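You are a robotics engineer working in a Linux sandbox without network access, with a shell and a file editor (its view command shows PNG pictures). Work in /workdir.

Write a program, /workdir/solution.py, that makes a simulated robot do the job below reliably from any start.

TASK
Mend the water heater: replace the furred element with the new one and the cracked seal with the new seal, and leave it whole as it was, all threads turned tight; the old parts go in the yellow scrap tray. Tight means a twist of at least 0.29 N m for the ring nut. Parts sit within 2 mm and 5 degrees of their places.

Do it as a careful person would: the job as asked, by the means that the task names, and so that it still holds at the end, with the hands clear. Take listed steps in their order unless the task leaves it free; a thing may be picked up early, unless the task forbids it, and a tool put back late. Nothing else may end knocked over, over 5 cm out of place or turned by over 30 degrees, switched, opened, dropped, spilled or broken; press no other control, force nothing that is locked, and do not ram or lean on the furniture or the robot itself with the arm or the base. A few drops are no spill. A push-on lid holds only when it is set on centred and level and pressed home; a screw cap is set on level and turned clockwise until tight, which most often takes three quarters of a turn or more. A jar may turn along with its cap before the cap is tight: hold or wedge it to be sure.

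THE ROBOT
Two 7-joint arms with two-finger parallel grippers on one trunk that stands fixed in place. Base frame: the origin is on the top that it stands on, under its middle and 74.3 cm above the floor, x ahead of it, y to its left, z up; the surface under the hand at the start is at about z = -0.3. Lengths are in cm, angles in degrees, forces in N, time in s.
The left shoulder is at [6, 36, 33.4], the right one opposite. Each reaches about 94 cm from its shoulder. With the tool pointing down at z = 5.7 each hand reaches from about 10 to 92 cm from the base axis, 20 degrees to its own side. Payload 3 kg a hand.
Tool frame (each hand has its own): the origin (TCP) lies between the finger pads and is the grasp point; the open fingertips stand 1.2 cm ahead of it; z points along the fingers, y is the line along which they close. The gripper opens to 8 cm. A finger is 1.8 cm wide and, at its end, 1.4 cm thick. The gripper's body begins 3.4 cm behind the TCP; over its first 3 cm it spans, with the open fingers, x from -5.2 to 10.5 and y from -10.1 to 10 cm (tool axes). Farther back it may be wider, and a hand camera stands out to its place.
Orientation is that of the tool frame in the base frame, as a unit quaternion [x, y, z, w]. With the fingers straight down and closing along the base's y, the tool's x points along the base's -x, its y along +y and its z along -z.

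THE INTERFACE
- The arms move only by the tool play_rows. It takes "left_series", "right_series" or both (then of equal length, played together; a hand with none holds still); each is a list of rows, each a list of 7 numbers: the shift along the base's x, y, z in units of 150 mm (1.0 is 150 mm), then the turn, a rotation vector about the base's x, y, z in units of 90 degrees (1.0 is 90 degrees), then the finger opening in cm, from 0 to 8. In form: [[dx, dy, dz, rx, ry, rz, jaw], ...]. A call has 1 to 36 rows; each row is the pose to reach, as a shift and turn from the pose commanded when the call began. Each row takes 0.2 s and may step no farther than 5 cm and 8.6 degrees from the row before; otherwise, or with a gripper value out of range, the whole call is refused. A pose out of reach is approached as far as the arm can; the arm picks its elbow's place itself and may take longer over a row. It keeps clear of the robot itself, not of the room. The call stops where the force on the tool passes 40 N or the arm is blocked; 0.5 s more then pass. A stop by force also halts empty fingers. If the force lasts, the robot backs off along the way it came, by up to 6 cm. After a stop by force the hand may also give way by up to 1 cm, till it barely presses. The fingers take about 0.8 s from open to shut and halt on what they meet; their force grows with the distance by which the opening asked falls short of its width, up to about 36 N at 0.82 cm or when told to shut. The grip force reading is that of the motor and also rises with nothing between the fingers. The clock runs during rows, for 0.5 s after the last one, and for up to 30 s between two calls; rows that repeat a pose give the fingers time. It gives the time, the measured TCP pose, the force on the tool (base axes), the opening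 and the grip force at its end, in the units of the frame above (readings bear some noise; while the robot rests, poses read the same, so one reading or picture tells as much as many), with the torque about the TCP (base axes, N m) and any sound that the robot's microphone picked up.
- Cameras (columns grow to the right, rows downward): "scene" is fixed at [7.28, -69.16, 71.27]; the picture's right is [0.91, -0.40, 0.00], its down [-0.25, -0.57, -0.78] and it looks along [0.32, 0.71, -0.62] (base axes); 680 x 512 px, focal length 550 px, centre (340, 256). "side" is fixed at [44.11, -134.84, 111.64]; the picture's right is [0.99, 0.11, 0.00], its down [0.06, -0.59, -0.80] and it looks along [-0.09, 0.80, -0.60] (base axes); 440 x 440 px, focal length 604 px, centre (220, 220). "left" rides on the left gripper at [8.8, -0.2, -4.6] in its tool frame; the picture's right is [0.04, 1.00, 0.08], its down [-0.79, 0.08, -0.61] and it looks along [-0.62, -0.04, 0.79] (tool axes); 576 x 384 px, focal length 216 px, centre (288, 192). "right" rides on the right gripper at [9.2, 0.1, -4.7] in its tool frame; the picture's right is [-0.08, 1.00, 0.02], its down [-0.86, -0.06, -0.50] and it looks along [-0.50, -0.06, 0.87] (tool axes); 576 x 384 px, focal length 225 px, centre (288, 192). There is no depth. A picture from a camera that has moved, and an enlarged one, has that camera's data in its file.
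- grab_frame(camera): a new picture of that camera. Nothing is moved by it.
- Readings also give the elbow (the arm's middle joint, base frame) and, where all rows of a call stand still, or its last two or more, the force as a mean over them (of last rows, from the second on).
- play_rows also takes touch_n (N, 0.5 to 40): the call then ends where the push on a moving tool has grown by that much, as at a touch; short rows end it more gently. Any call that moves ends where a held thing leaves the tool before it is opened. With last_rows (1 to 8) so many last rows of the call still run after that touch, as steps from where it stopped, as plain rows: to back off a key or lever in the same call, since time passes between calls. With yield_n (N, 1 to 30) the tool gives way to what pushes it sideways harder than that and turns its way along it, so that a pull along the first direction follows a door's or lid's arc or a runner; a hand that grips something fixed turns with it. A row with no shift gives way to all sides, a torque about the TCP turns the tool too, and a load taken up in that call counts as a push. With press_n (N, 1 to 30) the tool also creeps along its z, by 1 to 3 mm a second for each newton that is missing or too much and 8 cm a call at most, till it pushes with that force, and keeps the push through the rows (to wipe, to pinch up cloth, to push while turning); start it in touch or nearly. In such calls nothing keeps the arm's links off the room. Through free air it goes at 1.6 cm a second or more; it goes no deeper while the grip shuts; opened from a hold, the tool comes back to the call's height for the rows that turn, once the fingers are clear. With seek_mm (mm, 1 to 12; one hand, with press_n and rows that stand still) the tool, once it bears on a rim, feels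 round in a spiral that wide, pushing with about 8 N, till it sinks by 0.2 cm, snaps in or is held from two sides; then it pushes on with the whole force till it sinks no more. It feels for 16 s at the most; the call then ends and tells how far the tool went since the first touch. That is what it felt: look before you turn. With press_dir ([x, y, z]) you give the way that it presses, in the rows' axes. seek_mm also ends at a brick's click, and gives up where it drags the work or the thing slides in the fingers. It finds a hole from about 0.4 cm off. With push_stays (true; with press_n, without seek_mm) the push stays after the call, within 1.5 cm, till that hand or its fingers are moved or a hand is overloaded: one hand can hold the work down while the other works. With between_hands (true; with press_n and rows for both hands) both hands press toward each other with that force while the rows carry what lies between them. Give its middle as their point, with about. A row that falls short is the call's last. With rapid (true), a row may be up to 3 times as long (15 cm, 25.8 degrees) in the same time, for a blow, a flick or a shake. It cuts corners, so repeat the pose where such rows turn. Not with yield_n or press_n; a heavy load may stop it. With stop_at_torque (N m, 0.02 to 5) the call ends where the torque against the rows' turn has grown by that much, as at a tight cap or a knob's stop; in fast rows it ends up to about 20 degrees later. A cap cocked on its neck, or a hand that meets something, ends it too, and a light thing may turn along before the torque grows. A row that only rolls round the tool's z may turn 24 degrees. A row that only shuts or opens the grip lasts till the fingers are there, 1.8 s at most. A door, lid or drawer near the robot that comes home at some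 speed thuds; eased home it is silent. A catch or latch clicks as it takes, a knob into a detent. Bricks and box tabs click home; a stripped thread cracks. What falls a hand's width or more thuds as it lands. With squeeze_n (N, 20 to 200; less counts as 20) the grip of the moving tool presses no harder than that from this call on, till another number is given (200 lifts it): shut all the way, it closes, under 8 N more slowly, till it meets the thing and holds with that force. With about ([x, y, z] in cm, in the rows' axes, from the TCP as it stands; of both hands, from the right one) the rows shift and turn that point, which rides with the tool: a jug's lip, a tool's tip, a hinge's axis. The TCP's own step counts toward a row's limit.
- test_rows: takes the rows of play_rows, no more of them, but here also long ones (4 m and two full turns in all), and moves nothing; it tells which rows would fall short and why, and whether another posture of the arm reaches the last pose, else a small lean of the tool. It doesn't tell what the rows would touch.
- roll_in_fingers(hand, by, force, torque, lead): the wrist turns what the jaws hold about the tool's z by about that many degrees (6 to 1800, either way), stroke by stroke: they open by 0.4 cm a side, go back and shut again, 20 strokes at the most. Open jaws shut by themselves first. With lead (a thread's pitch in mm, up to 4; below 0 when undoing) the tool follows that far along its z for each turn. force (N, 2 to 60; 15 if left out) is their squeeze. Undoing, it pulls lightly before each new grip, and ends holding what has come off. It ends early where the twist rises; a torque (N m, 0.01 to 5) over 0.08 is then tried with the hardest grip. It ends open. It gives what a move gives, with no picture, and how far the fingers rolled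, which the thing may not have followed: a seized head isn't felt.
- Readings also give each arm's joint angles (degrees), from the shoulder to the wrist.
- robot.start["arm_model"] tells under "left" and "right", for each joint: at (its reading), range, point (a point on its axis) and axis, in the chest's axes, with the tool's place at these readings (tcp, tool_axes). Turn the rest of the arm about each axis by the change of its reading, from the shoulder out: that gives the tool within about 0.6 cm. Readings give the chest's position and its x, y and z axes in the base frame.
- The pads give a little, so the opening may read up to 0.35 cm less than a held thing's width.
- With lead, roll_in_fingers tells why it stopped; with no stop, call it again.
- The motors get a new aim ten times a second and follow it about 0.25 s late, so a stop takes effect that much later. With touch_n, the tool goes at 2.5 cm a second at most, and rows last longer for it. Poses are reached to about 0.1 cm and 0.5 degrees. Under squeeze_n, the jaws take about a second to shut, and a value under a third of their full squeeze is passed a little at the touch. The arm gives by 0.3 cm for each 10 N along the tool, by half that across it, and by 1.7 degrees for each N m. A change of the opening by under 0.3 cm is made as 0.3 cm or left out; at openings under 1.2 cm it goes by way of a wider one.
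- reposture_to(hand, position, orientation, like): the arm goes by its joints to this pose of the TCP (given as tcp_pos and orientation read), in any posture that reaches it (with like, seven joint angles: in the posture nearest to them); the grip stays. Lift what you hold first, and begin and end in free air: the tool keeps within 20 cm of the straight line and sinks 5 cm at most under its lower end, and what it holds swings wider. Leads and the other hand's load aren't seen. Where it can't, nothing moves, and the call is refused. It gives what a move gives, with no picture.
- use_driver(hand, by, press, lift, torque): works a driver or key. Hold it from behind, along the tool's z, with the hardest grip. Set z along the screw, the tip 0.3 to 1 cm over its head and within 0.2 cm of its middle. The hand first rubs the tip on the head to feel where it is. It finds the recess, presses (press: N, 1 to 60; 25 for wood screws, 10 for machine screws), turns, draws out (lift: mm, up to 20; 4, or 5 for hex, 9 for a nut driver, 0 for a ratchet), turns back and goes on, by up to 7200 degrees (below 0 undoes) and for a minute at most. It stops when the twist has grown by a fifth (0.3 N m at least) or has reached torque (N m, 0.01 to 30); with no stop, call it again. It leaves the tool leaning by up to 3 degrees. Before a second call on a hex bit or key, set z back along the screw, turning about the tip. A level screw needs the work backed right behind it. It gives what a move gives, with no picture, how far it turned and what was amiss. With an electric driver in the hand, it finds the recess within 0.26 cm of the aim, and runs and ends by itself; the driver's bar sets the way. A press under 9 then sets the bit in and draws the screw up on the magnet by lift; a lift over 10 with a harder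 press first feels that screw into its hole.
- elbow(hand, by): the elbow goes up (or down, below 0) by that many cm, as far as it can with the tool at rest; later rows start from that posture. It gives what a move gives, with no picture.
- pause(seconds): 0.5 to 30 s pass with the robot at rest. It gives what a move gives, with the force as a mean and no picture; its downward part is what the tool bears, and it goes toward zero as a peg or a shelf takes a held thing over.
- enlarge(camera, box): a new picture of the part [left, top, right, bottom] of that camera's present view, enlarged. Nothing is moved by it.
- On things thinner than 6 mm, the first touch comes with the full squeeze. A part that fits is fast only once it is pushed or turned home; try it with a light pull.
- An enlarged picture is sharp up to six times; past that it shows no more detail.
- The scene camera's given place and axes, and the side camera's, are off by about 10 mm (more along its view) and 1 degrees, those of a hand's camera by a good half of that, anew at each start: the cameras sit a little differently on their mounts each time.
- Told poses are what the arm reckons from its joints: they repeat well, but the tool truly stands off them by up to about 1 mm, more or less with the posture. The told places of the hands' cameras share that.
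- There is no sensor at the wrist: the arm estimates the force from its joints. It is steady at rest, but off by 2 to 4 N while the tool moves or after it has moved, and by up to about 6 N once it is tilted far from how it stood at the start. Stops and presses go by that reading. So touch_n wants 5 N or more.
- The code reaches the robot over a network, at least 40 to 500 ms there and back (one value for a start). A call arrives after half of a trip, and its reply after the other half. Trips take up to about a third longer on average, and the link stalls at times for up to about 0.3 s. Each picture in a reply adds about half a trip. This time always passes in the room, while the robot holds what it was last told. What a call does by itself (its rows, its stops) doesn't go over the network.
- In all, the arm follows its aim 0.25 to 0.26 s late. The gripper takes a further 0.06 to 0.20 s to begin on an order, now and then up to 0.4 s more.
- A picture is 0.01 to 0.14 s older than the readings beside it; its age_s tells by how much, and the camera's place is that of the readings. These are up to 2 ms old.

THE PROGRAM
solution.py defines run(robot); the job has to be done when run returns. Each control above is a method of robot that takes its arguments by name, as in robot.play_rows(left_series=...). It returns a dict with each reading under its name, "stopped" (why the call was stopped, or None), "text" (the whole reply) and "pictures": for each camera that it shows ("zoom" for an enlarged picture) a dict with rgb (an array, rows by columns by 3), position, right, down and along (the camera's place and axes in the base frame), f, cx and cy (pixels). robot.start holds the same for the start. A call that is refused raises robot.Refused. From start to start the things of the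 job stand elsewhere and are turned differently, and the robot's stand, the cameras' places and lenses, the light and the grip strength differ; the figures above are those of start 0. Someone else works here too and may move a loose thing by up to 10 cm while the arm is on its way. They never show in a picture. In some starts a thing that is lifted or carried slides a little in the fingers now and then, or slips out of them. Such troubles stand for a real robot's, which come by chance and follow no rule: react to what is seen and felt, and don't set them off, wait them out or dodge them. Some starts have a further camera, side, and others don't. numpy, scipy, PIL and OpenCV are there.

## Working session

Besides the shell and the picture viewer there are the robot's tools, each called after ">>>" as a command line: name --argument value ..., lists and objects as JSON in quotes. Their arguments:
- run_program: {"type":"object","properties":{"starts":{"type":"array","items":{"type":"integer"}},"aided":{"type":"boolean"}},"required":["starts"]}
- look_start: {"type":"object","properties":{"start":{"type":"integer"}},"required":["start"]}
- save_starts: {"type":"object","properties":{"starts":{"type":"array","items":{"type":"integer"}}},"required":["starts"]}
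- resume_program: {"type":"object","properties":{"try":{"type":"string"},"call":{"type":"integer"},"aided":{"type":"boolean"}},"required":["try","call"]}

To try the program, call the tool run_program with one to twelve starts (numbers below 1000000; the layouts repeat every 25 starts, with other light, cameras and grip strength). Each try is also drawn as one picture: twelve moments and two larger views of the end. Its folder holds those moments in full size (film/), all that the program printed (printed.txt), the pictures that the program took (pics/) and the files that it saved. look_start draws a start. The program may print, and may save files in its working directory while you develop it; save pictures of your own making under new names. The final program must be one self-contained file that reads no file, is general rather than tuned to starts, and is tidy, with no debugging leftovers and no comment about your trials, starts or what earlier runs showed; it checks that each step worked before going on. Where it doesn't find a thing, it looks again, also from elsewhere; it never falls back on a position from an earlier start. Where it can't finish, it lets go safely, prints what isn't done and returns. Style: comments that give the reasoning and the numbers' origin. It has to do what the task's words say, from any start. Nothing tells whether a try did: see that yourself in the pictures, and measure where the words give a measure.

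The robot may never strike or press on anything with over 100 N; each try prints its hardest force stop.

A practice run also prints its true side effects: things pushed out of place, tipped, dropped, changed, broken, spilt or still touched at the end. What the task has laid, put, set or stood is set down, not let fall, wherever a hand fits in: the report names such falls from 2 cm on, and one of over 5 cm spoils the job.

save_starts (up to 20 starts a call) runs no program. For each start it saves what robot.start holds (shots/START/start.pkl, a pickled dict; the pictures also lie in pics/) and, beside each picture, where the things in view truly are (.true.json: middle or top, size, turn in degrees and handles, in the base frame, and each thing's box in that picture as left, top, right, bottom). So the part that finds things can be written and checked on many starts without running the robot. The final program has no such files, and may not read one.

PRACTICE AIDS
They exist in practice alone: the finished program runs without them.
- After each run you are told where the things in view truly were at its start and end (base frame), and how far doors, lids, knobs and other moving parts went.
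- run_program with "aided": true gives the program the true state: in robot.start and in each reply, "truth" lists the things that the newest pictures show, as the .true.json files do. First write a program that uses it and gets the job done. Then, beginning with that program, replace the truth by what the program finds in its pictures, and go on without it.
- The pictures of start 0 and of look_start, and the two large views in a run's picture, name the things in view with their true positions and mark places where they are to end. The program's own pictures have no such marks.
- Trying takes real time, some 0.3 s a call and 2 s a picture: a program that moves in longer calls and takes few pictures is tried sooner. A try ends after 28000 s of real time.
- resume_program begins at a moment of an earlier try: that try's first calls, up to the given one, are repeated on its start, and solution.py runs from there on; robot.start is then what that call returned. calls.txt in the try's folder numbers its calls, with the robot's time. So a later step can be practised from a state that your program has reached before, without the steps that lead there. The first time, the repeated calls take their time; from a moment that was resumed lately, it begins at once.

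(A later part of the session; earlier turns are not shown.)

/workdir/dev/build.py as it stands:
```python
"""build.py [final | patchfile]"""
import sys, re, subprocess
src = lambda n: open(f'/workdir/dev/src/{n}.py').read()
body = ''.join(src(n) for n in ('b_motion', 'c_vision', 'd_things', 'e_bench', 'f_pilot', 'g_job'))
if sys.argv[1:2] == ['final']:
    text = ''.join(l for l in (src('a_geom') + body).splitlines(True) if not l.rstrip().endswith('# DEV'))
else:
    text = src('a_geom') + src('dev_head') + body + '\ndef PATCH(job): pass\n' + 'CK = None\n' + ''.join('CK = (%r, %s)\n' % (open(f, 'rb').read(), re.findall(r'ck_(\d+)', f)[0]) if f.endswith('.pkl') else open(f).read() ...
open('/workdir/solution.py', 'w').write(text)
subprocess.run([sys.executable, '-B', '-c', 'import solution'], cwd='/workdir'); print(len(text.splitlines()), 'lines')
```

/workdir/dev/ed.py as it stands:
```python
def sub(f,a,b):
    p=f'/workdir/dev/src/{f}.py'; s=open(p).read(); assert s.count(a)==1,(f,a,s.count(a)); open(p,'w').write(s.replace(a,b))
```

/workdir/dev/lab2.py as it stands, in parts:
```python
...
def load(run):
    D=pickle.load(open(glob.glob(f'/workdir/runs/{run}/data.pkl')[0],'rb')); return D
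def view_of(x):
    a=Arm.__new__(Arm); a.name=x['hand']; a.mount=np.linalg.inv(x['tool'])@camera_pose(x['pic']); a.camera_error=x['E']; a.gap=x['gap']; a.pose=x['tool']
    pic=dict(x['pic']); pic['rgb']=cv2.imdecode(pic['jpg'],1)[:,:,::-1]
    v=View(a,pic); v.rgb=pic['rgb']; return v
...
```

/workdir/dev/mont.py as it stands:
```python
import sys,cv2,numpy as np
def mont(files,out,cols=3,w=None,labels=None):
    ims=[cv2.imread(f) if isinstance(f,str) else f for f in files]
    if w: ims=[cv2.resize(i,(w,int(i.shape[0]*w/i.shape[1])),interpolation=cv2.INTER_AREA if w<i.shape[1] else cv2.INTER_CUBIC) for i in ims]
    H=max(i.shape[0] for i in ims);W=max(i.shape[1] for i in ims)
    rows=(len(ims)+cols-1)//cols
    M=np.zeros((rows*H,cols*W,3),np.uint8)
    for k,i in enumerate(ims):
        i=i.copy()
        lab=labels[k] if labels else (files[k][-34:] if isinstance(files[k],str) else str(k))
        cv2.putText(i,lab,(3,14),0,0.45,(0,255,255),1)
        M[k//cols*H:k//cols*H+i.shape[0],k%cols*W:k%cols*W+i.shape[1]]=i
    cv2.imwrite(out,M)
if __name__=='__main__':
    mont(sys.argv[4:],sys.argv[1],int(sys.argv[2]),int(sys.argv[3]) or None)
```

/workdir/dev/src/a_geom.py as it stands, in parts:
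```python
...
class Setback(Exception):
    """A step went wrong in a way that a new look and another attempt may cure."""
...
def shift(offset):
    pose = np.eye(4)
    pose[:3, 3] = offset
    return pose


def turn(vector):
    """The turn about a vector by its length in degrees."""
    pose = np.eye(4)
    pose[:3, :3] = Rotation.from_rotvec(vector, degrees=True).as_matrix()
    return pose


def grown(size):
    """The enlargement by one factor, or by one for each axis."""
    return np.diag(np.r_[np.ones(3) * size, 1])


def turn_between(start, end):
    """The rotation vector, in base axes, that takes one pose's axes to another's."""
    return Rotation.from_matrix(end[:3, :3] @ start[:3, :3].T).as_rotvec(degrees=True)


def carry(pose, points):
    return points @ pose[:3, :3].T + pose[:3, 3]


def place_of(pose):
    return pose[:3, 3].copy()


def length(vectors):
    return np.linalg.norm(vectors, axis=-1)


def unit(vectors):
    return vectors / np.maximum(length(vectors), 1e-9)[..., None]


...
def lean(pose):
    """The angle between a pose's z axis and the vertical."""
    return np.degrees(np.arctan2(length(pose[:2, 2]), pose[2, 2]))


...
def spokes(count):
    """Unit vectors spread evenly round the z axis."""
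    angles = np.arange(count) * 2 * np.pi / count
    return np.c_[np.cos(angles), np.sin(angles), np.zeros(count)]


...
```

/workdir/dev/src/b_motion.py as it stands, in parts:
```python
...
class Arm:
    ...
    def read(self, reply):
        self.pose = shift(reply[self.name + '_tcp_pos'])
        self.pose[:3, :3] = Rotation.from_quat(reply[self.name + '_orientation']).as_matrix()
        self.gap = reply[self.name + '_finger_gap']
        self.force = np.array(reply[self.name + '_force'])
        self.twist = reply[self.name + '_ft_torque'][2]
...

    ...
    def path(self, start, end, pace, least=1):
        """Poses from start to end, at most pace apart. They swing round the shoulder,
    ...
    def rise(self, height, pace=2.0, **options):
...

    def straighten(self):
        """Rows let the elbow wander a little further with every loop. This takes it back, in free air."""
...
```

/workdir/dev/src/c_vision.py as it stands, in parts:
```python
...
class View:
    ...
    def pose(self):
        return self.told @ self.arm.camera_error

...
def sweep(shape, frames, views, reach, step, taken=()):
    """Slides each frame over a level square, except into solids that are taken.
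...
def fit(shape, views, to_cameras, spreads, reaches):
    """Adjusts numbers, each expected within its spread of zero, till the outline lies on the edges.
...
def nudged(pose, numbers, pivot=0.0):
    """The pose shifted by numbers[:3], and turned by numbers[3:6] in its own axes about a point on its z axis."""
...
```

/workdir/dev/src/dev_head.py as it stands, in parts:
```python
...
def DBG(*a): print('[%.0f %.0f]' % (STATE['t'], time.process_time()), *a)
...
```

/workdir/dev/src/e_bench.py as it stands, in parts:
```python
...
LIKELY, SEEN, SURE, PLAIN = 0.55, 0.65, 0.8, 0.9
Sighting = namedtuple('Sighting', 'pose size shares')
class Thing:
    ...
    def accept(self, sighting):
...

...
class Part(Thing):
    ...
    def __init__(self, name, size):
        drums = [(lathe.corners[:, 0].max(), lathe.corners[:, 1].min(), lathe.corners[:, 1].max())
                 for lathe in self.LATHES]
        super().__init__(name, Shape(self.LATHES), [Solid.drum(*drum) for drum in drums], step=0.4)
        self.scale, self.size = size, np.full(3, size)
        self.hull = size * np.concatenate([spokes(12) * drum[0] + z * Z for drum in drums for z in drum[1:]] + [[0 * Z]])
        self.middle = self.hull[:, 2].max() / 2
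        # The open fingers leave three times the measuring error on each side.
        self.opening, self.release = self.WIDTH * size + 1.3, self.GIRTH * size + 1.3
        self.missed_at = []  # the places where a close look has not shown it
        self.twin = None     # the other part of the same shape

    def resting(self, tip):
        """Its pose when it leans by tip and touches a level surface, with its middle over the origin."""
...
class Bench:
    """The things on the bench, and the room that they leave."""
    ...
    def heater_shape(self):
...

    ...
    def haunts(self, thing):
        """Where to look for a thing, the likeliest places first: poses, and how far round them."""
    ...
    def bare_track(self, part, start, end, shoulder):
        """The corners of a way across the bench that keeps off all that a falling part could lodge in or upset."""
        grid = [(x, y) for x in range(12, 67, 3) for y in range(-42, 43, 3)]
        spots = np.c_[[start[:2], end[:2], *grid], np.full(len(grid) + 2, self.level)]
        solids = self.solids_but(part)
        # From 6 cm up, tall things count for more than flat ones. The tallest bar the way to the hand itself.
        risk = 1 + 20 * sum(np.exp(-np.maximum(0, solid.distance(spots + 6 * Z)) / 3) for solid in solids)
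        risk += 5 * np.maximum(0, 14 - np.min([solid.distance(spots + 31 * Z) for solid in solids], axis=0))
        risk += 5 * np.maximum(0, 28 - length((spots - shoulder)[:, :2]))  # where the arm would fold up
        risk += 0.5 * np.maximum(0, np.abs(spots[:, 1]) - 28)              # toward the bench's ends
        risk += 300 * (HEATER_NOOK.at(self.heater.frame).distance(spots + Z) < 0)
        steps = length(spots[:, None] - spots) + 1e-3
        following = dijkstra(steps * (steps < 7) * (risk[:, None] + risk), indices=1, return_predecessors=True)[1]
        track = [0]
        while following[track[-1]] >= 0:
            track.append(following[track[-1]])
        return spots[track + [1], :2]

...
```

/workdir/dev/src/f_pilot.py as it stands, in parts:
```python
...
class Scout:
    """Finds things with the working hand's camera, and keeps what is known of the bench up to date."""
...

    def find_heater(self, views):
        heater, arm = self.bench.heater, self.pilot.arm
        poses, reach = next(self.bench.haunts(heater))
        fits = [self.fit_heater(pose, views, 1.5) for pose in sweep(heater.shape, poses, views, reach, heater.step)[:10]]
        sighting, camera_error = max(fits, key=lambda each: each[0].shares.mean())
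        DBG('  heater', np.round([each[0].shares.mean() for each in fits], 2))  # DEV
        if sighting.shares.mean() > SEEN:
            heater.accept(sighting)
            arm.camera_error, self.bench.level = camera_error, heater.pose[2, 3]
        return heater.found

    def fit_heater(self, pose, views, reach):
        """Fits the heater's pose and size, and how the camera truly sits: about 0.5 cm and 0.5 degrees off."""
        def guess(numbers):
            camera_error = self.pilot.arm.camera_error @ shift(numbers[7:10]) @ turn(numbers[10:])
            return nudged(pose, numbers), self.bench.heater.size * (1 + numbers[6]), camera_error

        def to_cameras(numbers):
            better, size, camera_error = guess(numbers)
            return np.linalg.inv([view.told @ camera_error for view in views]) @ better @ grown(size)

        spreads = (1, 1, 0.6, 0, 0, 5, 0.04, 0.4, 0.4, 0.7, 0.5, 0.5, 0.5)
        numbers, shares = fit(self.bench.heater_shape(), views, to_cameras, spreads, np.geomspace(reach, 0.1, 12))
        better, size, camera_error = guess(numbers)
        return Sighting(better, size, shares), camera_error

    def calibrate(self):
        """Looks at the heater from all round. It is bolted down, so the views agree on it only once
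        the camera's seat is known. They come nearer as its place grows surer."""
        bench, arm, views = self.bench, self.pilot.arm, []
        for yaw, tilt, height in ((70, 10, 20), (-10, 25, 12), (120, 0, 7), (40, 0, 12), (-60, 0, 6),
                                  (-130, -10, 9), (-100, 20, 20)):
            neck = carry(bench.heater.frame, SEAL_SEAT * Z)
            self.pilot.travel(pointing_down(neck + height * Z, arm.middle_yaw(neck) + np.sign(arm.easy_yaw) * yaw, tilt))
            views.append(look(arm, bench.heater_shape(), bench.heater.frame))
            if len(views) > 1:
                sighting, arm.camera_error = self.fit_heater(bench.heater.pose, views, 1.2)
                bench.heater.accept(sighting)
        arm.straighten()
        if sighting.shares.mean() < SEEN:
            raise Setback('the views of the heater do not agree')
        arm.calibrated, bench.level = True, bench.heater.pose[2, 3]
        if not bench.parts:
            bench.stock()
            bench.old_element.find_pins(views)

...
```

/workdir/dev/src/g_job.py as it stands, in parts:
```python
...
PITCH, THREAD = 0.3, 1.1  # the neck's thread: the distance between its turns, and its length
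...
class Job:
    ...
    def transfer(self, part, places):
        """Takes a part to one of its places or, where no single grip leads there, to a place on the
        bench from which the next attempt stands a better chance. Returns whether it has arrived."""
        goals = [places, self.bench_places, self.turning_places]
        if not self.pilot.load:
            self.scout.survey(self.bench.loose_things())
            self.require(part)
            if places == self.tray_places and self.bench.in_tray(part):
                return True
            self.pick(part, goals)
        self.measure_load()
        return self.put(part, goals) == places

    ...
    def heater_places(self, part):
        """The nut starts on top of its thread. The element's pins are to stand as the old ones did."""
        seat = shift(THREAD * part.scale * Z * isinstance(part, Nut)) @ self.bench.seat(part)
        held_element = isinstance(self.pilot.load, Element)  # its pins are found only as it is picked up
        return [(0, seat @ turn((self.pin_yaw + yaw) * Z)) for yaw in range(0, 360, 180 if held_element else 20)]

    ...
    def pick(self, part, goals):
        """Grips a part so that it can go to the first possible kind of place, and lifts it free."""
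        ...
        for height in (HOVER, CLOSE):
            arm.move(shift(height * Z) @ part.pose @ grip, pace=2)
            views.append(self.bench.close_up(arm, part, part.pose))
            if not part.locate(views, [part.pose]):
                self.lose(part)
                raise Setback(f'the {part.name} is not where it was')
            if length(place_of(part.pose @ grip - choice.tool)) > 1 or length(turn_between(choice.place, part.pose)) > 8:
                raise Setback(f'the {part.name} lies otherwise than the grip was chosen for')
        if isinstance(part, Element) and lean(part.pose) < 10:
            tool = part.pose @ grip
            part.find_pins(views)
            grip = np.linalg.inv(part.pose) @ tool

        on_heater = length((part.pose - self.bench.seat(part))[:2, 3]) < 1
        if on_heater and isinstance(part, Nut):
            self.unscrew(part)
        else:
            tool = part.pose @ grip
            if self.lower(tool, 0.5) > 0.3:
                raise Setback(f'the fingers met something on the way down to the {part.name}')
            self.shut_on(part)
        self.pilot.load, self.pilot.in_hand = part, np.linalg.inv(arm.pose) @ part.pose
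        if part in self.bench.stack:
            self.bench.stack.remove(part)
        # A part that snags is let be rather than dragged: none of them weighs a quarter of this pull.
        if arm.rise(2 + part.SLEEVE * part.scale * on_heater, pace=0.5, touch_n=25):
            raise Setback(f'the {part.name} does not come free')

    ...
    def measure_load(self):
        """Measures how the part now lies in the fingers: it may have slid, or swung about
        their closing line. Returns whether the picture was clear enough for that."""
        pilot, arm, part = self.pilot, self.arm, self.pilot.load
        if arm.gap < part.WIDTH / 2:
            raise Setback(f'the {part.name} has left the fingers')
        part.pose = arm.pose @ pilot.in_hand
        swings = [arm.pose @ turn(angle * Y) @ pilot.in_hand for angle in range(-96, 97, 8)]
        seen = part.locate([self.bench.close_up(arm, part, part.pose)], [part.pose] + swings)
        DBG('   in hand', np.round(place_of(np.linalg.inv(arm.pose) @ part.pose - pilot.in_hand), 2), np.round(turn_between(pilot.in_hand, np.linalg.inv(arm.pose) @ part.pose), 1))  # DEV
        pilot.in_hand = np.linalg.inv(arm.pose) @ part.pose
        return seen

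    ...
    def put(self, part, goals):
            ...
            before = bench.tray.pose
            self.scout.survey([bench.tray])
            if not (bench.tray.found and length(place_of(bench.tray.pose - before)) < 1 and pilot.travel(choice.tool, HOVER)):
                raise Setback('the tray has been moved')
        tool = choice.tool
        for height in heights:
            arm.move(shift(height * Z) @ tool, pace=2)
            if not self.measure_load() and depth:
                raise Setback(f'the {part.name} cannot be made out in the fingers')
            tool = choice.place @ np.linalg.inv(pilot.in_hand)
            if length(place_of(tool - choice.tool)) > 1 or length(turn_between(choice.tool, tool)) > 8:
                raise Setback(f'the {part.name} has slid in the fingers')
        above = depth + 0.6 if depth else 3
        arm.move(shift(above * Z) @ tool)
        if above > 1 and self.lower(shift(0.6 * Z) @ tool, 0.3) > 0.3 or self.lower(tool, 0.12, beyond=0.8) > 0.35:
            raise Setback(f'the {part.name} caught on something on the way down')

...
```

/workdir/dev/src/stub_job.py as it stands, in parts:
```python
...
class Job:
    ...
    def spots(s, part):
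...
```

View /tmp/m.png

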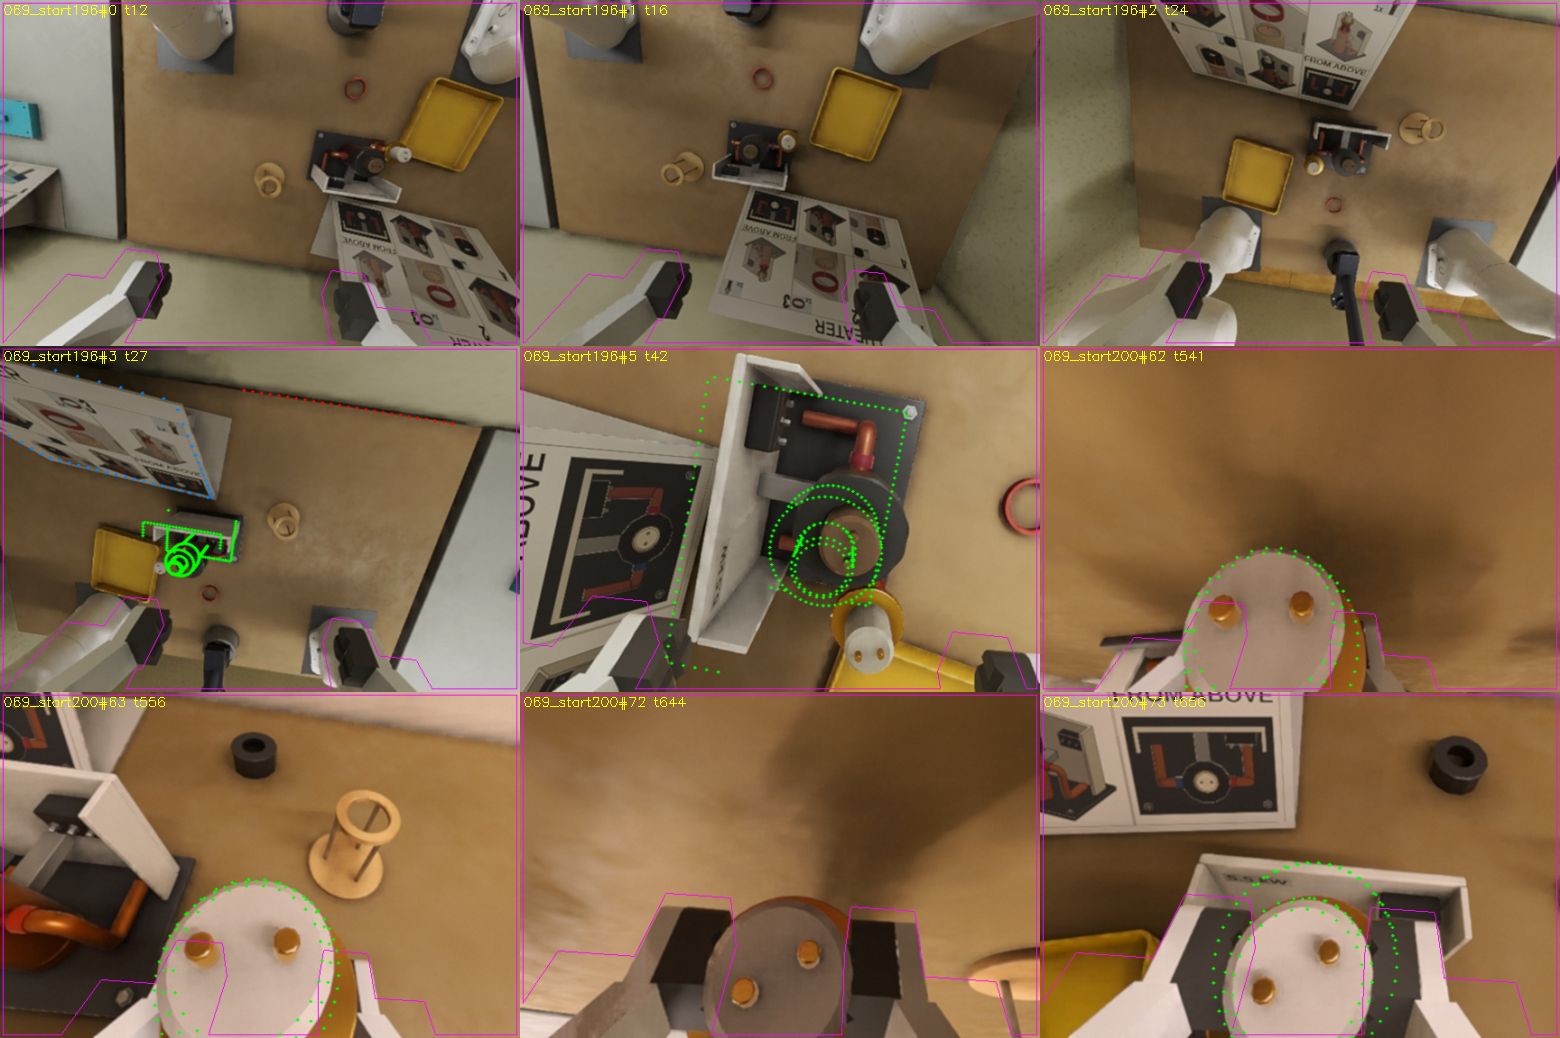

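```bash
cd /workdir; sed -n '/== put the cracked/,/== fit the new seal/p' runs/069_start204/log.txt | grep -v "survey\|straighten\| heater  " | cut -c1-200 | head -40; echo; grep -B9 -A6 "a pose was out" runs/069_start179/log.txt | cut -c1-330; echo; grep -B14 -A12 "seal caught" runs/069_start190/log.txt | cut -c1-200
```

```text
[275 22] == put the cracked seal in the tray call 140
[291 25]   go right [30.9  2.4 13.5] [100.0, array([-0., -0., -0.])] cost 2.1 [1.7 2.3 0. ]
[294 26]   saw#28 cracked seal  [33.2   2.72 11.86] lean 1.0 yaw -4.7 s 1.068 [0.9] ERR [-0.   -0.08  0.04] tilt 0 dyaw 0.3
[296 26]   saw#29 cracked seal  [33.21  2.67 11.92] lean 0.7 yaw -4.7 s 1.068 [0.8  0.89] ERR [ 0.01 -0.12  0.1 ] tilt 0 dyaw 0.3
[299 26]       r [30.94, 2.3, 13.63] F [0.2, 1.1, 1.6] T 0.24 gap 1.76 0.0 [ 36   6  21 145  -5  30 -39] [6.0]   
[299 26]    lower False 0.01
[302 26]       r [31.28, 2.39, 15.07] F [0.6, 0.9, -2.3] T -0.11 gap 0.42 27.3 [ 35   4  21 145  -3  31 -42] [25] the force on the tool   
Trying again to put the cracked seal in the tray: the cracked seal does not come free.
[308 26] == put the cracked seal in the tray call 156
[308 27]   saw#30 cracked seal  [34.58  3.15 23.79] lean 22.9 yaw -5.8 s 1.068 [0.76] ERR [1.3  0.54 1.53] tilt 15 dyaw 0.2
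[308 27]    in hand [-0.16 -1.05 -0.79] [-5.9 21.8  1.3]
[308 29]    route 0 57 [[31, 2, 22], [25, -2, 16], [21, -11, 8], [29, -18, 13], [40, -18, 12], [50, -16, 5], [54, -8, 7]]
[325 29]   go right [54.4 -8.3  1.3] [122.0, array([5., 1., 0.])] cost 5.6 None
[326 30]   not located cracked seal [0.56716418] [57.8159704  -6.49099627  9.65865685]
[326 30]    in hand [ 0. -0.  0.] [-0. -0. -0.]
[331 30]       r [54.36, -8.32, 1.91] F [1.6, 0.5, -1.1] T 0.02 gap 0.4 26.8 [-102  -48  136  121   65   32 -135] [6.0]   
[331 30]    lower False 0.03
[333 30]       r [54.43, -8.3, 1.67] F [0.7, 0.0, -1.4] T 0.13 gap 0.4 26.9 [-102  -48  136  121   65   32 -135] [6.0] the force on the tool   
[333 30]    lower True 0.39
[336 30]       r [54.44, -8.32, 1.66] F [2.4, 1.3, 0.5] T 0.01 gap 0.4 27.2 [-102  -48  136  121   65   32 -135] [6.0] the force on the tool   
[336 30]    lower True 0.38
Trying again to put the cracked seal in the tray: the cracked seal caught on something on the way down.
[341 30] == put the cracked seal in the tray call 170
[341 30]   not located cracked seal [0.57142857] [58.34103479 -5.19370239 10.31833322]
[341 30]    in hand [ 0.  0. -0.] [ 0.  0. -0.]
[341 32]    route 0 26 [[54, -8, 10], [55, -8, 5], [56, -7, 5], [57, -6, 5], [57, -5, 5], [58, -4, 8], [59, -3, 12]]
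[351 32]   go right [58.5 -3.   1.3] [-28.0, array([5., 1., 0.])] cost 7.3 None
[352 33]   saw#33 cracked seal  [57.26 -4.95  8.54] lean 1.2 yaw -134.0 s 1.068 [0.82] ERR [-0.13  0.05  0.12] tilt 2 dyaw 0.0
[352 33]    in hand [0.3  1.26 1.07] [  1.3 -22.    0.3]
Trying again to put the cracked seal in the tray: the cracked seal has slid in the fingers.
[358 33] == put the cracked seal in the tray call 178
[358 33]   saw#34 cracked seal  [57.34 -5.12 18.45] lean 2.0 yaw -134.0 s 1.068 [0.88] ERR [-0.04 -0.11  0.03] tilt 2 dyaw 0.0
[358 33]    in hand [-0.14 -0.08  0.08] [ 1. -0. -0.]
[358 35]    route 0 36 [[58, -3, 18], [57, -3, 7], [52, 1, 12], [51, 8, 21], [49, 15, 18], [45, 21, 13]]
[370 35]   go right [41. 24.  2.] [180.0, array([ 3., -0.,  0.])] cost 5.0 None
[371 35]   saw#36 cracked seal  [41.   26.25  9.12] lean 0.4 yaw 74.1 s 1.068 [0.85] ERR [ 0.1  -0.05  0.  ] tilt 0 dyaw 0.1
[371 35]    in hand [-0.02  0.02 -0.05] [ 0.1  0.1 -0. ]
[376 35]       r [41.03, 24.02, 2.6] F [1.0, -0.6, 0.0] T 0.03 gap 0.4 27.0 [ -90  -58  144   89   47   46 -146] [6.0]   
[376 35]    lower False 0.03
[378 35]       r [41.02, 24.05, 2.04] F [0.5, 0.5, 0.5] T 0.14 gap 0.4 26.4 [ -90  -59  144   89   47   46 -146] [6.0] the force on the tool   

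[423 42]       r [57.33, -6.19, 3.12] F [-1.0, 0.6, -0.6] T 0.3 gap 7.42 0.1 [ 21  37   8 116 -12  29 -51] [6.0]   
[423 42]    lower False -0.03
[426 42]       r [57.28, -6.19, 5.15] F [-0.8, -0.1, -2.3] T 0.04 gap 6.19 35.9 [ 21  34   9 116 -12  30 -51] [25]   
[426 42]   saw#51 ring nut  [57.31 -6.12  1.73] lean 0.2 yaw -120.0 s 1.068 [0.89] ERR [0.1  0.08 0.  ] tilt 0 dyaw -60.0
[426 42]    in hand [-0.07 -0.01  0.  ] [-0.2 -0.5 -0. ]
[426 42]    route 0 79 [[57, -6, 7], [55, -19, 7], [45, -27, 7], [33, -24, 7], [23, -14, 8], [18, -3, 9], [28, 3, 22]]
[426 42]    test right [33.2  2.8 15.2] (row 17: joint 1 at its end (1 is at the shoulder); short by 1.1 cm and 0.0 degrees; another posture of the arm reaches the last pose)
[426 43]    route 0 83 [[57, -6, 7], [55, -19, 7], [46, -27, 7], [34, -25, 7], [25, -16, 8], [18, -6, 9], [24, 3, 17]]
[442 43]       r [22.92, -13.77, 8.18] F [-1.2, -0.8, -2.3] T 0.15 gap 6.19 35.4 [164  26 -89 170  71  27 -87] []  ['right hand out of reach, approached as far as the arm can: row 10 (row 10: joint 1 at its end (1 is at the shoulder); short by 0.4 cm and 0.0 degrees)'] 
Trying again to screw the ring nut on tight: a pose was out of reach.
[446 43]       r [22.93, -13.8, 8.18] F [-0.5, 0.0, -2.3] T 0.09 gap 6.19 36.1 [164  28 -88 170  73  29 -89] []  ['right hand out of reach, approached as far as the arm can: row 1 (row 1: joint 1 at its end (1 is at the shoulder); short by 0.9 cm and 0.0 degrees)'] 
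[446 43] == screw the ring nut on tight call 242
[446 43]   saw#52 ring nut  [ 22.94 -13.67   4.73] lean 2.2 yaw -116.3 s 1.068 [0.84] ERR [-0.06  0.07 -0.2 ] tilt 1 dyaw -60.3
[446 43]    in hand [-0.04  0.01  0.03] [-0.2 -1.9  0. ]
[446 43]    route 0 32 [[23, -14, 8], [19, -10, 8], [18, -5, 9], [18, 0, 13], [22, 3, 16], [28, 3, 23], [33, 3, 24]]
[446 43]    test right [33.2  2.9 15.2] (row 1: joint 1 at its end (1 is at the shoulder); short by 0.8 cm and 0.0 degrees; another posture of the arm reaches the last pose)

[371 34]    lower False 0.06
[375 34]       r [21.03, 8.35, 2.78] F [-0.6, -0.1, -2.2] T -0.1 gap 0.44 37.0 [ 49  26  18 140 -29  16   2] [25]   
[375 34]   saw#37 new seal  [23.14  8.33  1.15] lean 0.5 yaw -0.0 s 0.996 [0.92] ERR [ 0.04  0.04 -0.  ] tilt 0 dyaw 30.0
[375 34]    in hand [-0.03  0.05 -0.04] [-0.2  0.9  0. ]
[375 35]    route 0 21 [[21, 8, 4], [21, 4, 9], [23, 1, 10], [27, 0, 15], [31, 0, 16], [34, 0, 15]]
[382 35]   go right [34.   0.1 12. ] [106.0, array([ 0., -1., -0.])] cost 0.0 None
[383 35]   saw#38 new seal  [36.11  0.67 13.68] lean 0.2 yaw 15.7 s 0.996 [0.97] ERR [ 0.01 -0.03  0.03] tilt 1 dyaw 30.7
[383 35]    in hand [ 0.02  0.03 -0.03] [-0.2 -0.   0. ]
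[385 35]   saw#39 new seal  [36.03  0.62 11.33] lean 0.2 yaw 15.7 s 0.996 [0.94] ERR [ 0.03  0.02 -0.02] tilt 1 dyaw 30.7
[385 35]    in hand [-0.01  0.   -0.  ] [-0.1  0.1  0. ]
[389 35]       r [34.11, 0.08, 12.32] F [-1.5, -1.3, 1.5] T -0.23 gap 0.44 37.1 [ 23   8  28 146  -8  26 -48] [6.0] the force on the tool   
[389 35]    lower True 0.37
[392 35]       r [34.03, 0.16, 12.35] F [-0.1, -1.7, 1.3] T -0.01 gap 0.44 36.8 [ 24   8  27 146  -9  26 -47] [6.0] the force on the tool   
[392 35]    lower True 0.4
Trying again to fit the new seal: the new seal caught on something on the way down.
[398 35] == fit the new seal call 187
[398 35]   saw#40 new seal  [36.03  0.65 20.77] lean 0.7 yaw 15.9 s 0.996 [0.92] ERR [ 0.03 -0.05  0.02] tilt 0 dyaw 29.9
[398 35]    in hand [ 0.01 -0.07  0.03] [ 0.2  0.2 -0. ]
[398 35]    route 0 12 [[34, 0, 20], [34, 0, 16], [34, 0, 16], [34, 1, 16], [34, 1, 16], [34, 2, 16]]
[403 35]   go right [34.1  1.6 12. ] [66.0, array([ 0., -1., -0.])] cost 3.4 None
[404 35]   saw#41 new seal  [35.99  0.72 13.64] lean 0.1 yaw -24.5 s 0.996 [0.89] ERR [-0.01  0.02 -0.01] tilt 0 dyaw 30.5
[404 35]    in hand [-0.02  0.03 -0.01] [-0.1 -0.   0. ]
[406 35]   saw#42 new seal  [36.12  0.62 11.38] lean 0.3 yaw -24.0 s 0.996 [0.93] ERR [0.02 0.02 0.03] tilt 0 dyaw 30.0
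[406 35]    in hand [ 0.01  0.04 -0.04] [-0.   0.1 -0. ]
[411 35]       r [34.17, 1.51, 12.06] F [-0.7, -0.5, 0.2] T -0.08 gap 0.44 37.1 [ 26  10  26 144 -11  26  -4] [6.0] the force on the tool   
[411 35]    lower True 0.13
[415 36]   saw#43 new seal  [36.08  0.64 10.51] lean 0.4 yaw -24.2 s 0.996 [0.87] ERR [-0.02  0.04 -0.04] tilt 1 dyaw 30.8
```

```bash
cd /workdir; cat dev/lab2.py | head -40; python3 - <<'E'
import sys; sys.path.insert(0,'dev')
from ed import sub
s=open('dev/src/f_pilot.py').read()
a=s.index('    def find_heater'); b=s.index('    def calibrate')
s=s[:a]+'''    def find_heater(self, views):
        heater, arm = self.bench.heater, self.pilot.arm
        arm.camera_error, heater.size, heater.pose, heater.found = np.eye(4), np.ones(3), None, False
        poses, reach = next(self.bench.haunts(heater))
        sighting, camera_error = self.best_heater(sweep(heater.shape, poses, views, reach, heater.step)[:10], views)
        if sighting.shares.mean() > SEEN:
            heater.accept(sighting)
            arm.camera_error, self.bench.level = camera_error, heater.pose[2, 3]
        return heater.found

    def best_heater(self, poses, views):
        """The best fit from some guesses. While a view disagrees with it, it is tried again from all round."""
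        fits = [self.fit_heater(pose, views) for pose in poses]
        for distance in (1, 2, 0):
            sighting, camera_error = max(fits, key=lambda each: each[0].shares.mean())
            DBG('  heater', np.round([each[0].shares.mean() for each in fits], 2))  # DEV
            if sighting.shares.min() > SEEN and sighting.shares.mean() > SURE or not distance:
                return sighting, camera_error
            fits += [self.fit_heater(shift(distance * spoke) @ sighting.pose, views) for spoke in spokes(6)]

    def fit_heater(self, pose, views):
        """Fits the heater's pose and size, and how the camera truly sits: about 0.5 cm and 0.5 degrees off."""
        def guess(numbers):
            camera_error = self.pilot.arm.camera_error @ shift(numbers[7:10]) @ turn(numbers[10:])
            return nudged(pose, numbers), self.bench.heater.size * (1 + numbers[6]), camera_error

        def to_cameras(numbers):
            better, size, camera_error = guess(numbers)
            return np.linalg.inv([view.told @ camera_error for view in views]) @ better @ grown(size)

        spreads = (1, 1, 0.6, 0, 0, 5, 0.04, 0.4, 0.4, 0.7, 0.5, 0.5, 0.5)
        numbers, shares = fit(self.bench.heater_shape(), views, to_cameras, spreads, np.geomspace(1.4, 0.1, 12))
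        better, size, camera_error = guess(numbers)
        return Sighting(better, size, shares), camera_error

'''+s[b:]
s=s.replace("self.fit_heater(bench.heater.pose, views, 1.2)","self.best_heater([bench.heater.pose], views)")
open('dev/src/f_pilot.py','w').write(s)
E
python3 dev/build.py
```

```text
import sys, pickle, glob, time, json, os
sys.path.insert(0,'/workdir/dev')
from mont import mont
for f in ('a_geom','dev_head','b_motion','c_vision','d_things','e_bench','f_pilot','g_job'): exec(open(f'/workdir/dev/src/{f}.py').read())
np.set_printoptions(precision=2, suppress=True, linewidth=200, legacy='1.25')
def load(run):
    D=pickle.load(open(glob.glob(f'/workdir/runs/{run}/data.pkl')[0],'rb')); return D
def view_of(x):
    a=Arm.__new__(Arm); a.name=x['hand']; a.mount=np.linalg.inv(x['tool'])@camera_pose(x['pic']); a.camera_error=x['E']; a.gap=x['gap']; a.pose=x['tool']
    pic=dict(x['pic']); pic['rgb']=cv2.imdecode(pic['jpg'],1)[:,:,::-1]
    v=View(a,pic); v.rgb=pic['rgb']; return v
def things(s=1):
    b=Bench(); b.heater.size=np.full(3,s); b.heater.pose=np.eye(4); b.stock()
    return {t.name:t for t in [b.heater,b.leaflet,b.wall,b.tray,b.stand]+b.parts}
def draw(v, items, zoom=1, mask=False):
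    im=cv2.resize(v.rgb[:,:,::-1],None,fx=zoom,fy=zoom,interpolation=cv2.INTER_CUBIC)
    if mask: cv2.drawContours(im,[c*zoom for c in cv2.findContours(v.free,cv2.RETR_LIST,cv2.CHAIN_APPROX_SIMPLE)[0]],-1,(255,0,255),1)
    for k,(shape,pose) in enumerate(items):
        own,pts,n,tol=v.trace(shape,np.linalg.inv(v.pose)@pose)
        for p in v.pixels(pts): cv2.circle(im,tuple(np.int32(np.clip(((p+.5)*zoom-.5)*16,-9e4,9e4))),18,[(0,255,0),(255,128,0),(0,0,255),(255,0,255),(255,255,0),(0,255,255)][k%6],-1,cv2.LINE_AA,4)
    return im
if __name__=='__main__':
    # lab2.py cols width run:idx ...
    T=things(); ims=[]; labs=[]
    for a in sys.argv[3:]:
        run,idx=a.split(':'); D=load(run)
        for i in idx.split(','):
            x=D[int(i)]; ims.append(draw(view_of(x),[(T[n].shape,f) for n,f in x['fits']],mask=True)); labs.append(f'{run}#{i} {x["tag"]}')
    mont(ims,'/tmp/m.png',int(sys.argv[1]),int(sys.argv[2]) or None,labs)
1781 lines
```

```bash
cd /workdir; cat > /tmp/t7.py <<'E'
import sys; sys.path.insert(0,'dev')
from lab2 import *
import lab2, types
lab2.DBG=lambda *a:None
for d in sys.argv[1:]:
    try: D=pickle.load(open(d+'/data.pkl','rb'))
    except Exception: continue
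    if len(D)<11 or 'home' not in D[3]['T']: continue
    V=[view_of(x) for x in D[:11]]; a=V[0].arm
    for v in V: v.arm=a
    a.camera_error=np.eye(4); b=Bench(); S=Scout(types.SimpleNamespace(arm=a),b); t=time.time()
    ok=S.find_heater(V[:4]); home=np.array(D[3]['T']['home']['centre'])
    err=lambda: carry(b.heater.frame,11.8*Z)-home
    if not ok: print(d,'NOT FOUND'); continue
    e0=err(); s,_=S.fit_heater(b.heater.pose,V[:4]); sh=s.shares; worst=0
    for k in range(6,12):
        s,a.camera_error=S.best_heater([b.heater.pose],V[4:k]); b.heater.accept(s); worst=max(worst,length(err()))
    print(d[5:],e0,sh,'worst %.2f'%worst,err(),'%.2f'%s.shares.min(),'%.0fs'%(time.time()-t),flush=True)
E
(timeout 560 python3 /tmp/t7.py runs/069_start196 runs/069* > /tmp/o1.txt 2>&1 &) ; timeout 560 python3 /tmp/t7.py runs/067* runs/066* | cut -c1-200; cat /tmp/o1.txt | cut -c1-200
```

```text
067_start175 [-0.03 -0.03  0.08] [0.92 0.83 0.89 0.92] worst 0.09 [-0.02  0.    0.01] 0.91 8s
067_start177 [-0.03 -0.11 -0.17] [0.88 0.86 0.88 0.86] worst 0.25 [-0.02 -0.1  -0.  ] 0.91 8s
067_start178 [ 0.08 -0.06 -0.09] [0.86 0.86 0.85 0.84] worst 0.13 [ 0.05 -0.05  0.03] 0.89 10s
067_start179 [0.01 0.   0.27] [0.78 0.81 0.84 0.83] worst 0.44 [0.03 0.05 0.08] 0.85 10s
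067_start184 [-0.11  0.    0.63] [0.85 0.88 0.88 0.92] worst 0.54 [-0.05  0.02  0.06] 0.88 9s
067_start186 [-0.02 -0.13  0.48] [0.92 0.9  0.93 0.93] worst 0.46 [ 0.03 -0.09 -0.01] 0.89 8s
067_start187 [ 0.1  -0.09 -0.14] [0.83 0.87 0.9  0.86] worst 0.16 [0.03 0.01 0.05] 0.90 7s
067_start189 [ 0.02  0.01 -0.24] [0.89 0.87 0.89 0.85] worst 0.22 [-0.01  0.05  0.13] 0.90 7s
067_start190 [-0.04  0.07  0.61] [0.87 0.87 0.89 0.86] worst 0.57 [-0.03  0.04  0.03] 0.91 7s
067_start191 [ 0.05 -0.04  0.75] [0.76 0.81 0.83 0.83] worst 0.73 [0.05 0.01 0.05] 0.85 7s
067_start192 [-0.03 -0.   -0.01] [0.84 0.84 0.91 0.9 ] worst 0.22 [-0.03 -0.04 -0.06] 0.90 9s
067_start195 [-0.02 -0.03  0.05] [0.86 0.81 0.84 0.89] worst 0.16 [-0.02 -0.    0.06] 0.88 7s
066_start150 [ 0.05 -0.05  0.11] [0.91 0.87 0.85 0.83] worst 0.09 [ 0.03 -0.02 -0.01] 0.91 7s
066_start152 [-0.11  0.09  0.13] [0.9  0.9  0.77 0.87] worst 0.07 [-0.05  0.03  0.  ] 0.89 7s
066_start154 [-0.08  0.1  -0.13] [0.86 0.89 0.92 0.89] worst 0.21 [-0.03  0.06  0.04] 0.89 7s
066_start161 [ 0.08 -0.07  0.71] [0.9  0.85 0.91 0.9 ] worst 0.67 [ 0.05 -0.07 -0.  ] 0.89 9s
066_start162 [-0.1   0.09  0.45] [0.92 0.91 0.89 0.87] worst 0.40 [-0.07  0.08  0.08] 0.88 7s
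066_start164 [-0.03 -0.06  0.34] [0.85 0.89 0.93 0.85] worst 0.36 [-0.07 -0.02 -0.05] 0.89 7s
069_start196 [0.07 0.04 0.1 ] [0.83 0.82 0.84 0.84] worst 0.15 [0.07 0.05 0.05] 0.84 9s
069_start179 [-0.01  0.01  0.28] [0.82 0.79 0.89 0.83] worst 0.44 [0.03 0.05 0.07] 0.86 11s
069_start190 [-0.04  0.08  0.6 ] [0.91 0.86 0.92 0.89] worst 0.58 [-0.03  0.05  0.03] 0.89 8s
069_start196 [0.07 0.04 0.1 ] [0.83 0.82 0.84 0.84] worst 0.15 [0.07 0.05 0.05] 0.84 9s
069_start197 [0.05 0.   0.72] [0.86 0.91 0.9  0.91] worst 0.67 [ 0.01 -0.02  0.07] 0.90 9s
069_start198 [ 1.06 -0.34  0.51] [0.68 0.57 0.93 0.85] worst 0.31 [-0.   -0.08 -0.07] 0.91 11s
069_start199 [-0.04  0.01  0.88] [0.88 0.86 0.84 0.87] worst 0.80 [-0.02  0.01  0.09] 0.90 7s
069_start200 [ 0.02 -0.04  0.12] [0.93 0.81 0.83 0.85] worst 0.19 [ 0.03 -0.03 -0.04] 0.91 7s
069_start201 [ 0.03 -0.01  0.9 ] [0.91 0.9  0.83 0.87] worst 0.79 [ 0.07  0.01 -0.01] 0.90 9s
069_start203 [ 0.02 -0.07  0.57] [0.89 0.9  0.88 0.91] worst 0.60 [ 0.02 -0.02 -0.  ] 0.91 7s
069_start204 [-0.06 -0.01  0.52] [0.83 0.83 0.86 0.89] worst 0.45 [-0.02 -0.01  0.1 ] 0.92 7s
069_start209 [0.07 0.05 0.2 ] [0.89 0.91 0.9  0.9 ] worst 0.20 [0.02 0.04 0.04] 0.94 9s
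069_start219 [ 0.02 -0.02  0.34] [0.85 0.85 0.79 0.89] worst 0.53 [ 0.03 -0.06  0.02] 0.85 10s
```

```bash
cd /workdir; cat > /tmp/t8.py <<'E'
import sys; sys.path.insert(0,'dev')
from lab2 import *
import lab2, types
lab2.DBG=lambda *a:None
for d in sys.argv[1:]:
    D=pickle.load(open(d+'/data.pkl','rb'))
    V=[view_of(x) for x in D[:4]]; a=V[0].arm; print(d, place_of(D[12]['E']), turn_between(np.eye(4),D[12]['E']))
    for v in V: v.arm=a
    a.camera_error=np.eye(4); b=Bench(); S=Scout(types.SimpleNamespace(arm=a),b); h=b.heater
    poses, reach = next(b.haunts(h)); P=sweep(h.shape, poses, V, reach, h.step)[:3]
    home=np.array(D[3]['T']['home']['centre']); print([np.round(place_of(p)-home,1)[:2] for p in P])
    s,_=S.fit_heater(P[0],V); print(s.shares, place_of(s.pose)-home)
    print('shift', np.array([S.fit_heater(shift(k)@s.pose,V)[0].shares.mean() for k in spokes(6)]))
    print('shift0', np.array([S.fit_heater(shift(k)@P[0],V)[0].shares.mean() for k in spokes(6)]))
    out=[]
    for k in spokes(6):
        a.camera_error=turn(1.2*k); out.append(S.fit_heater(P[0],V)[0].shares.mean())
    print('tilt',np.array(out)); out=[]
    for k in spokes(6):
        a.camera_error=turn(1.2*k); p=sweep(h.shape,[P[0]],V,3,0.5)[0]; out.append(S.fit_heater(p,V)[0].shares.mean())
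    print('tilt+sweep',np.array(out))
E
python3 /tmp/t8.py runs/069_start196 runs/069_start198 runs/067_start191| cut -c1-200
```

```text
runs/069_start196 [ 1.1  -0.02  1.12] [ 0.44 -0.38  0.43]
[array([0.4, 1.1]), array([27.4, 33.1]), array([26.4, 31.1])]
[0.83 0.8  0.56 0.59] [  0.23   1.27 -12.2 ]
shift [0.65 0.69 0.66 0.63 0.82 0.83]
shift0 [0.62 0.65 0.67 0.66 0.82 0.63]
tilt [0.66 0.69 0.68 0.61 0.65 0.84]
tilt+sweep [0.64 0.68 0.63 0.6  0.64 0.84]
runs/069_start198 [-0.83  0.34 -0.13] [-0.62  0.56  0.29]
[array([ 0.4, -0.5]), array([12.4,  5.5]), array([17.4,  8.5])]
[0.67 0.56 0.91 0.84] [  1.06  -0.34 -10.55]
shift [0.63 0.64 0.62 0.7  0.74 0.6 ]
shift0 [0.68 0.65 0.62 0.68 0.61 0.73]
tilt [0.62 0.62 0.61 0.86 0.69 0.61]
tilt+sweep [0.6  0.59 0.69 0.86 0.71 0.65]
runs/067_start191 [-0.01  0.02  1.11] [-0.25  0.01  0.02]
[array([0.1, 0. ]), array([24.1, 29. ]), array([22.1, 27. ])]
[0.77 0.8  0.85 0.82] [  0.05  -0.04 -11.29]
shift [0.7  0.81 0.73 0.69 0.82 0.81]
shift0 [0.62 0.81 0.72 0.7  0.8  0.82]
tilt [0.58 0.6  0.81 0.81 0.81 0.81]
tilt+sweep [0.59 0.67 0.82 0.81 0.72 0.61]
```

```bash
cd /workdir; python3 - <<'E'
import sys; sys.path.insert(0,'dev')
from ed import sub
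s=open('dev/src/f_pilot.py').read()
a=s.index('    def find_heater'); b=s.index('    def fit_heater')
s=s[:a]+'''    def find_heater(self, views):
        heater = self.bench.heater
        self.pilot.arm.camera_error, heater.size, heater.pose, heater.found = np.eye(4), np.ones(3), None, False
        poses, reach = next(self.bench.haunts(heater))
        return self.measure_heater(sweep(heater.shape, poses, views, reach, heater.step)[:10], views)

    def measure_heater(self, poses, views):
        """Takes the best fit from some guesses, if the views bear it out. Returns whether they do.
        A camera that sits far aside sets its views at odds; then the fit begins again from seats all round."""
        bench, heater, arm = self.bench, self.bench.heater, self.pilot.arm
        fits, known_error = [self.fit_heater(pose, views) for pose in poses], arm.camera_error
        for offset in [*0.8 * spokes(6), *1.6 * spokes(10), None]:
            sighting, camera_error = max(fits, key=lambda each: each[0].shares.mean())
            if offset is None or (sighting.shares.min() > SEEN and sighting.shares.mean() > SURE):
                break
            arm.camera_error = shift(offset)
            frame = sweep(bench.heater_shape(), [sighting.pose @ grown(heater.size)], views, 2, 0.5)[0]
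            fits.append(self.fit_heater(frame @ grown(1 / heater.size), views))
        DBG('  heater', np.round([each[0].shares.mean() for each in fits], 2))  # DEV
        if sighting.shares.mean() <= SEEN:
            arm.camera_error = known_error
            return False
        heater.accept(sighting)
        arm.camera_error, bench.level = camera_error, heater.pose[2, 3]
        return True

'''+s[b:]
s=s.replace('''            if len(views) > 1:
                sighting, arm.camera_error = self.best_heater([bench.heater.pose], views)
                bench.heater.accept(sighting)
        arm.straighten()
        if sighting.shares.mean() < SEEN:
            raise Setback('the views of the heater do not agree')
        arm.calibrated, bench.level = True, bench.heater.pose[2, 3]
''','''            agree = len(views) > 1 and self.measure_heater([bench.heater.pose], views)
        arm.straighten()
        if not agree:
            raise Setback('the views of the heater do not agree')
        arm.calibrated = True
''')
open('dev/src/f_pilot.py','w').write(s)

sub('e_bench','risk = 1 + 20 * sum(','risk = 1 + 10 * sum(')
sub('e_bench','risk += 5 * np.maximum(0, 28 - length((spots - shoulder)[:, :2]))  # where the arm would fold up','risk += 0.2 * np.maximum(0, 35 - length((spots - shoulder)[:, :2])) ** 2  # where the arm would fold up')
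sub('e_bench','risk += 0.5 * np.maximum(0, np.abs(spots[:, 1]) - 28)              #','risk += 0.5 * np.maximum(0, np.abs(spots[:, 1]) - 28)                     #')
sub('e_bench','''        self.twin = None     # the other part of the same shape
''','''        self.twin = None     # the other part of the same shape
        self.unsure = False  # whether too little is known of its pose in the fingers to fit it from this grip
''')
sub('g_job','''            self.pick(part, goals)
        self.measure_load()''','''            part.unsure = isinstance(part, Element) and lean(part.pose) > 10  # its pins show only when it stands
            self.pick(part, goals)
        self.measure_load()''')
sub('g_job','''        seat = shift(THREAD''','''        if part.unsure:
            return []
        seat = shift(THREAD''')
sub('g_job','''        if isinstance(part, Element) and lean(part.pose) < 10:
            tool = part.pose @ grip''','''        if isinstance(part, Element) and not part.unsure:
            tool = part.pose @ grip''')
sub('g_job','''        # A part that snags is let be rather than dragged: none of them weighs a quarter of this pull.
        if arm.rise(2 + part.SLEEVE * part.scale * on_heater, pace=0.5, touch_n=25):''','''        # A push fit lets go by 25 N, so a harder pull means that the part has snagged.
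        if arm.rise(2 + part.SLEEVE * part.scale * on_heater, pace=0.5, touch_n=32):''')
sub('g_job','''        swings = [arm.pose @ turn''','''        if isinstance(part, Element) and unit(place_of(arm.mount)) @ pilot.in_hand[:3, 2] > np.cos(np.radians(17)):
            return False  # seen end on, its head hides all the rest
        swings = [arm.pose @ turn''')
sub('g_job','''                raise Setback(f'the {part.name} cannot be made out in the fingers')''','''                part.unsure = True
                raise Setback(f'the {part.name} cannot be made out in the fingers')''')
E
python3 dev/build.py; sed -i 's/s,a.camera_error=S.best_heater(\[b.heater.pose\],V\[4:k\]); b.heater.accept(s)/S.measure_heater([b.heater.pose],V[4:k])/' /tmp/t7.py; python3 /tmp/t7.py runs/069_start19[68] runs/067_start1{91,79}
```

```text
1792 lines
069_start196 [0.07 0.04 0.14] [0.83 0.82 0.82 0.86] worst 0.16 [0.07 0.05 0.04] 0.82 9s
069_start198 [-0.03 -0.14  0.36] [0.86 0.82 0.92 0.85] worst 0.35 [-0.   -0.08 -0.07] 0.82 9s
067_start191 [ 0.05 -0.04  0.75] [0.76 0.81 0.83 0.83] worst 0.73 [0.05 0.01 0.05] 0.76 8s
067_start179 [ 0.05 -0.02  0.75] [0.79 0.83 0.85 0.82] worst 0.82 [0.03 0.05 0.08] 0.79 11s
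```

```bash
cd /workdir; python3 - <<'E'
import sys; sys.path.insert(0,'dev')
from ed import sub
sub('g_job','''            return False  # seen end on, its head hides all the rest
''','''            part.unsure = True  # seen end on, its head hides all the rest
            return False
''')
E
python3 dev/build.py
```

```text
1793 lines
```

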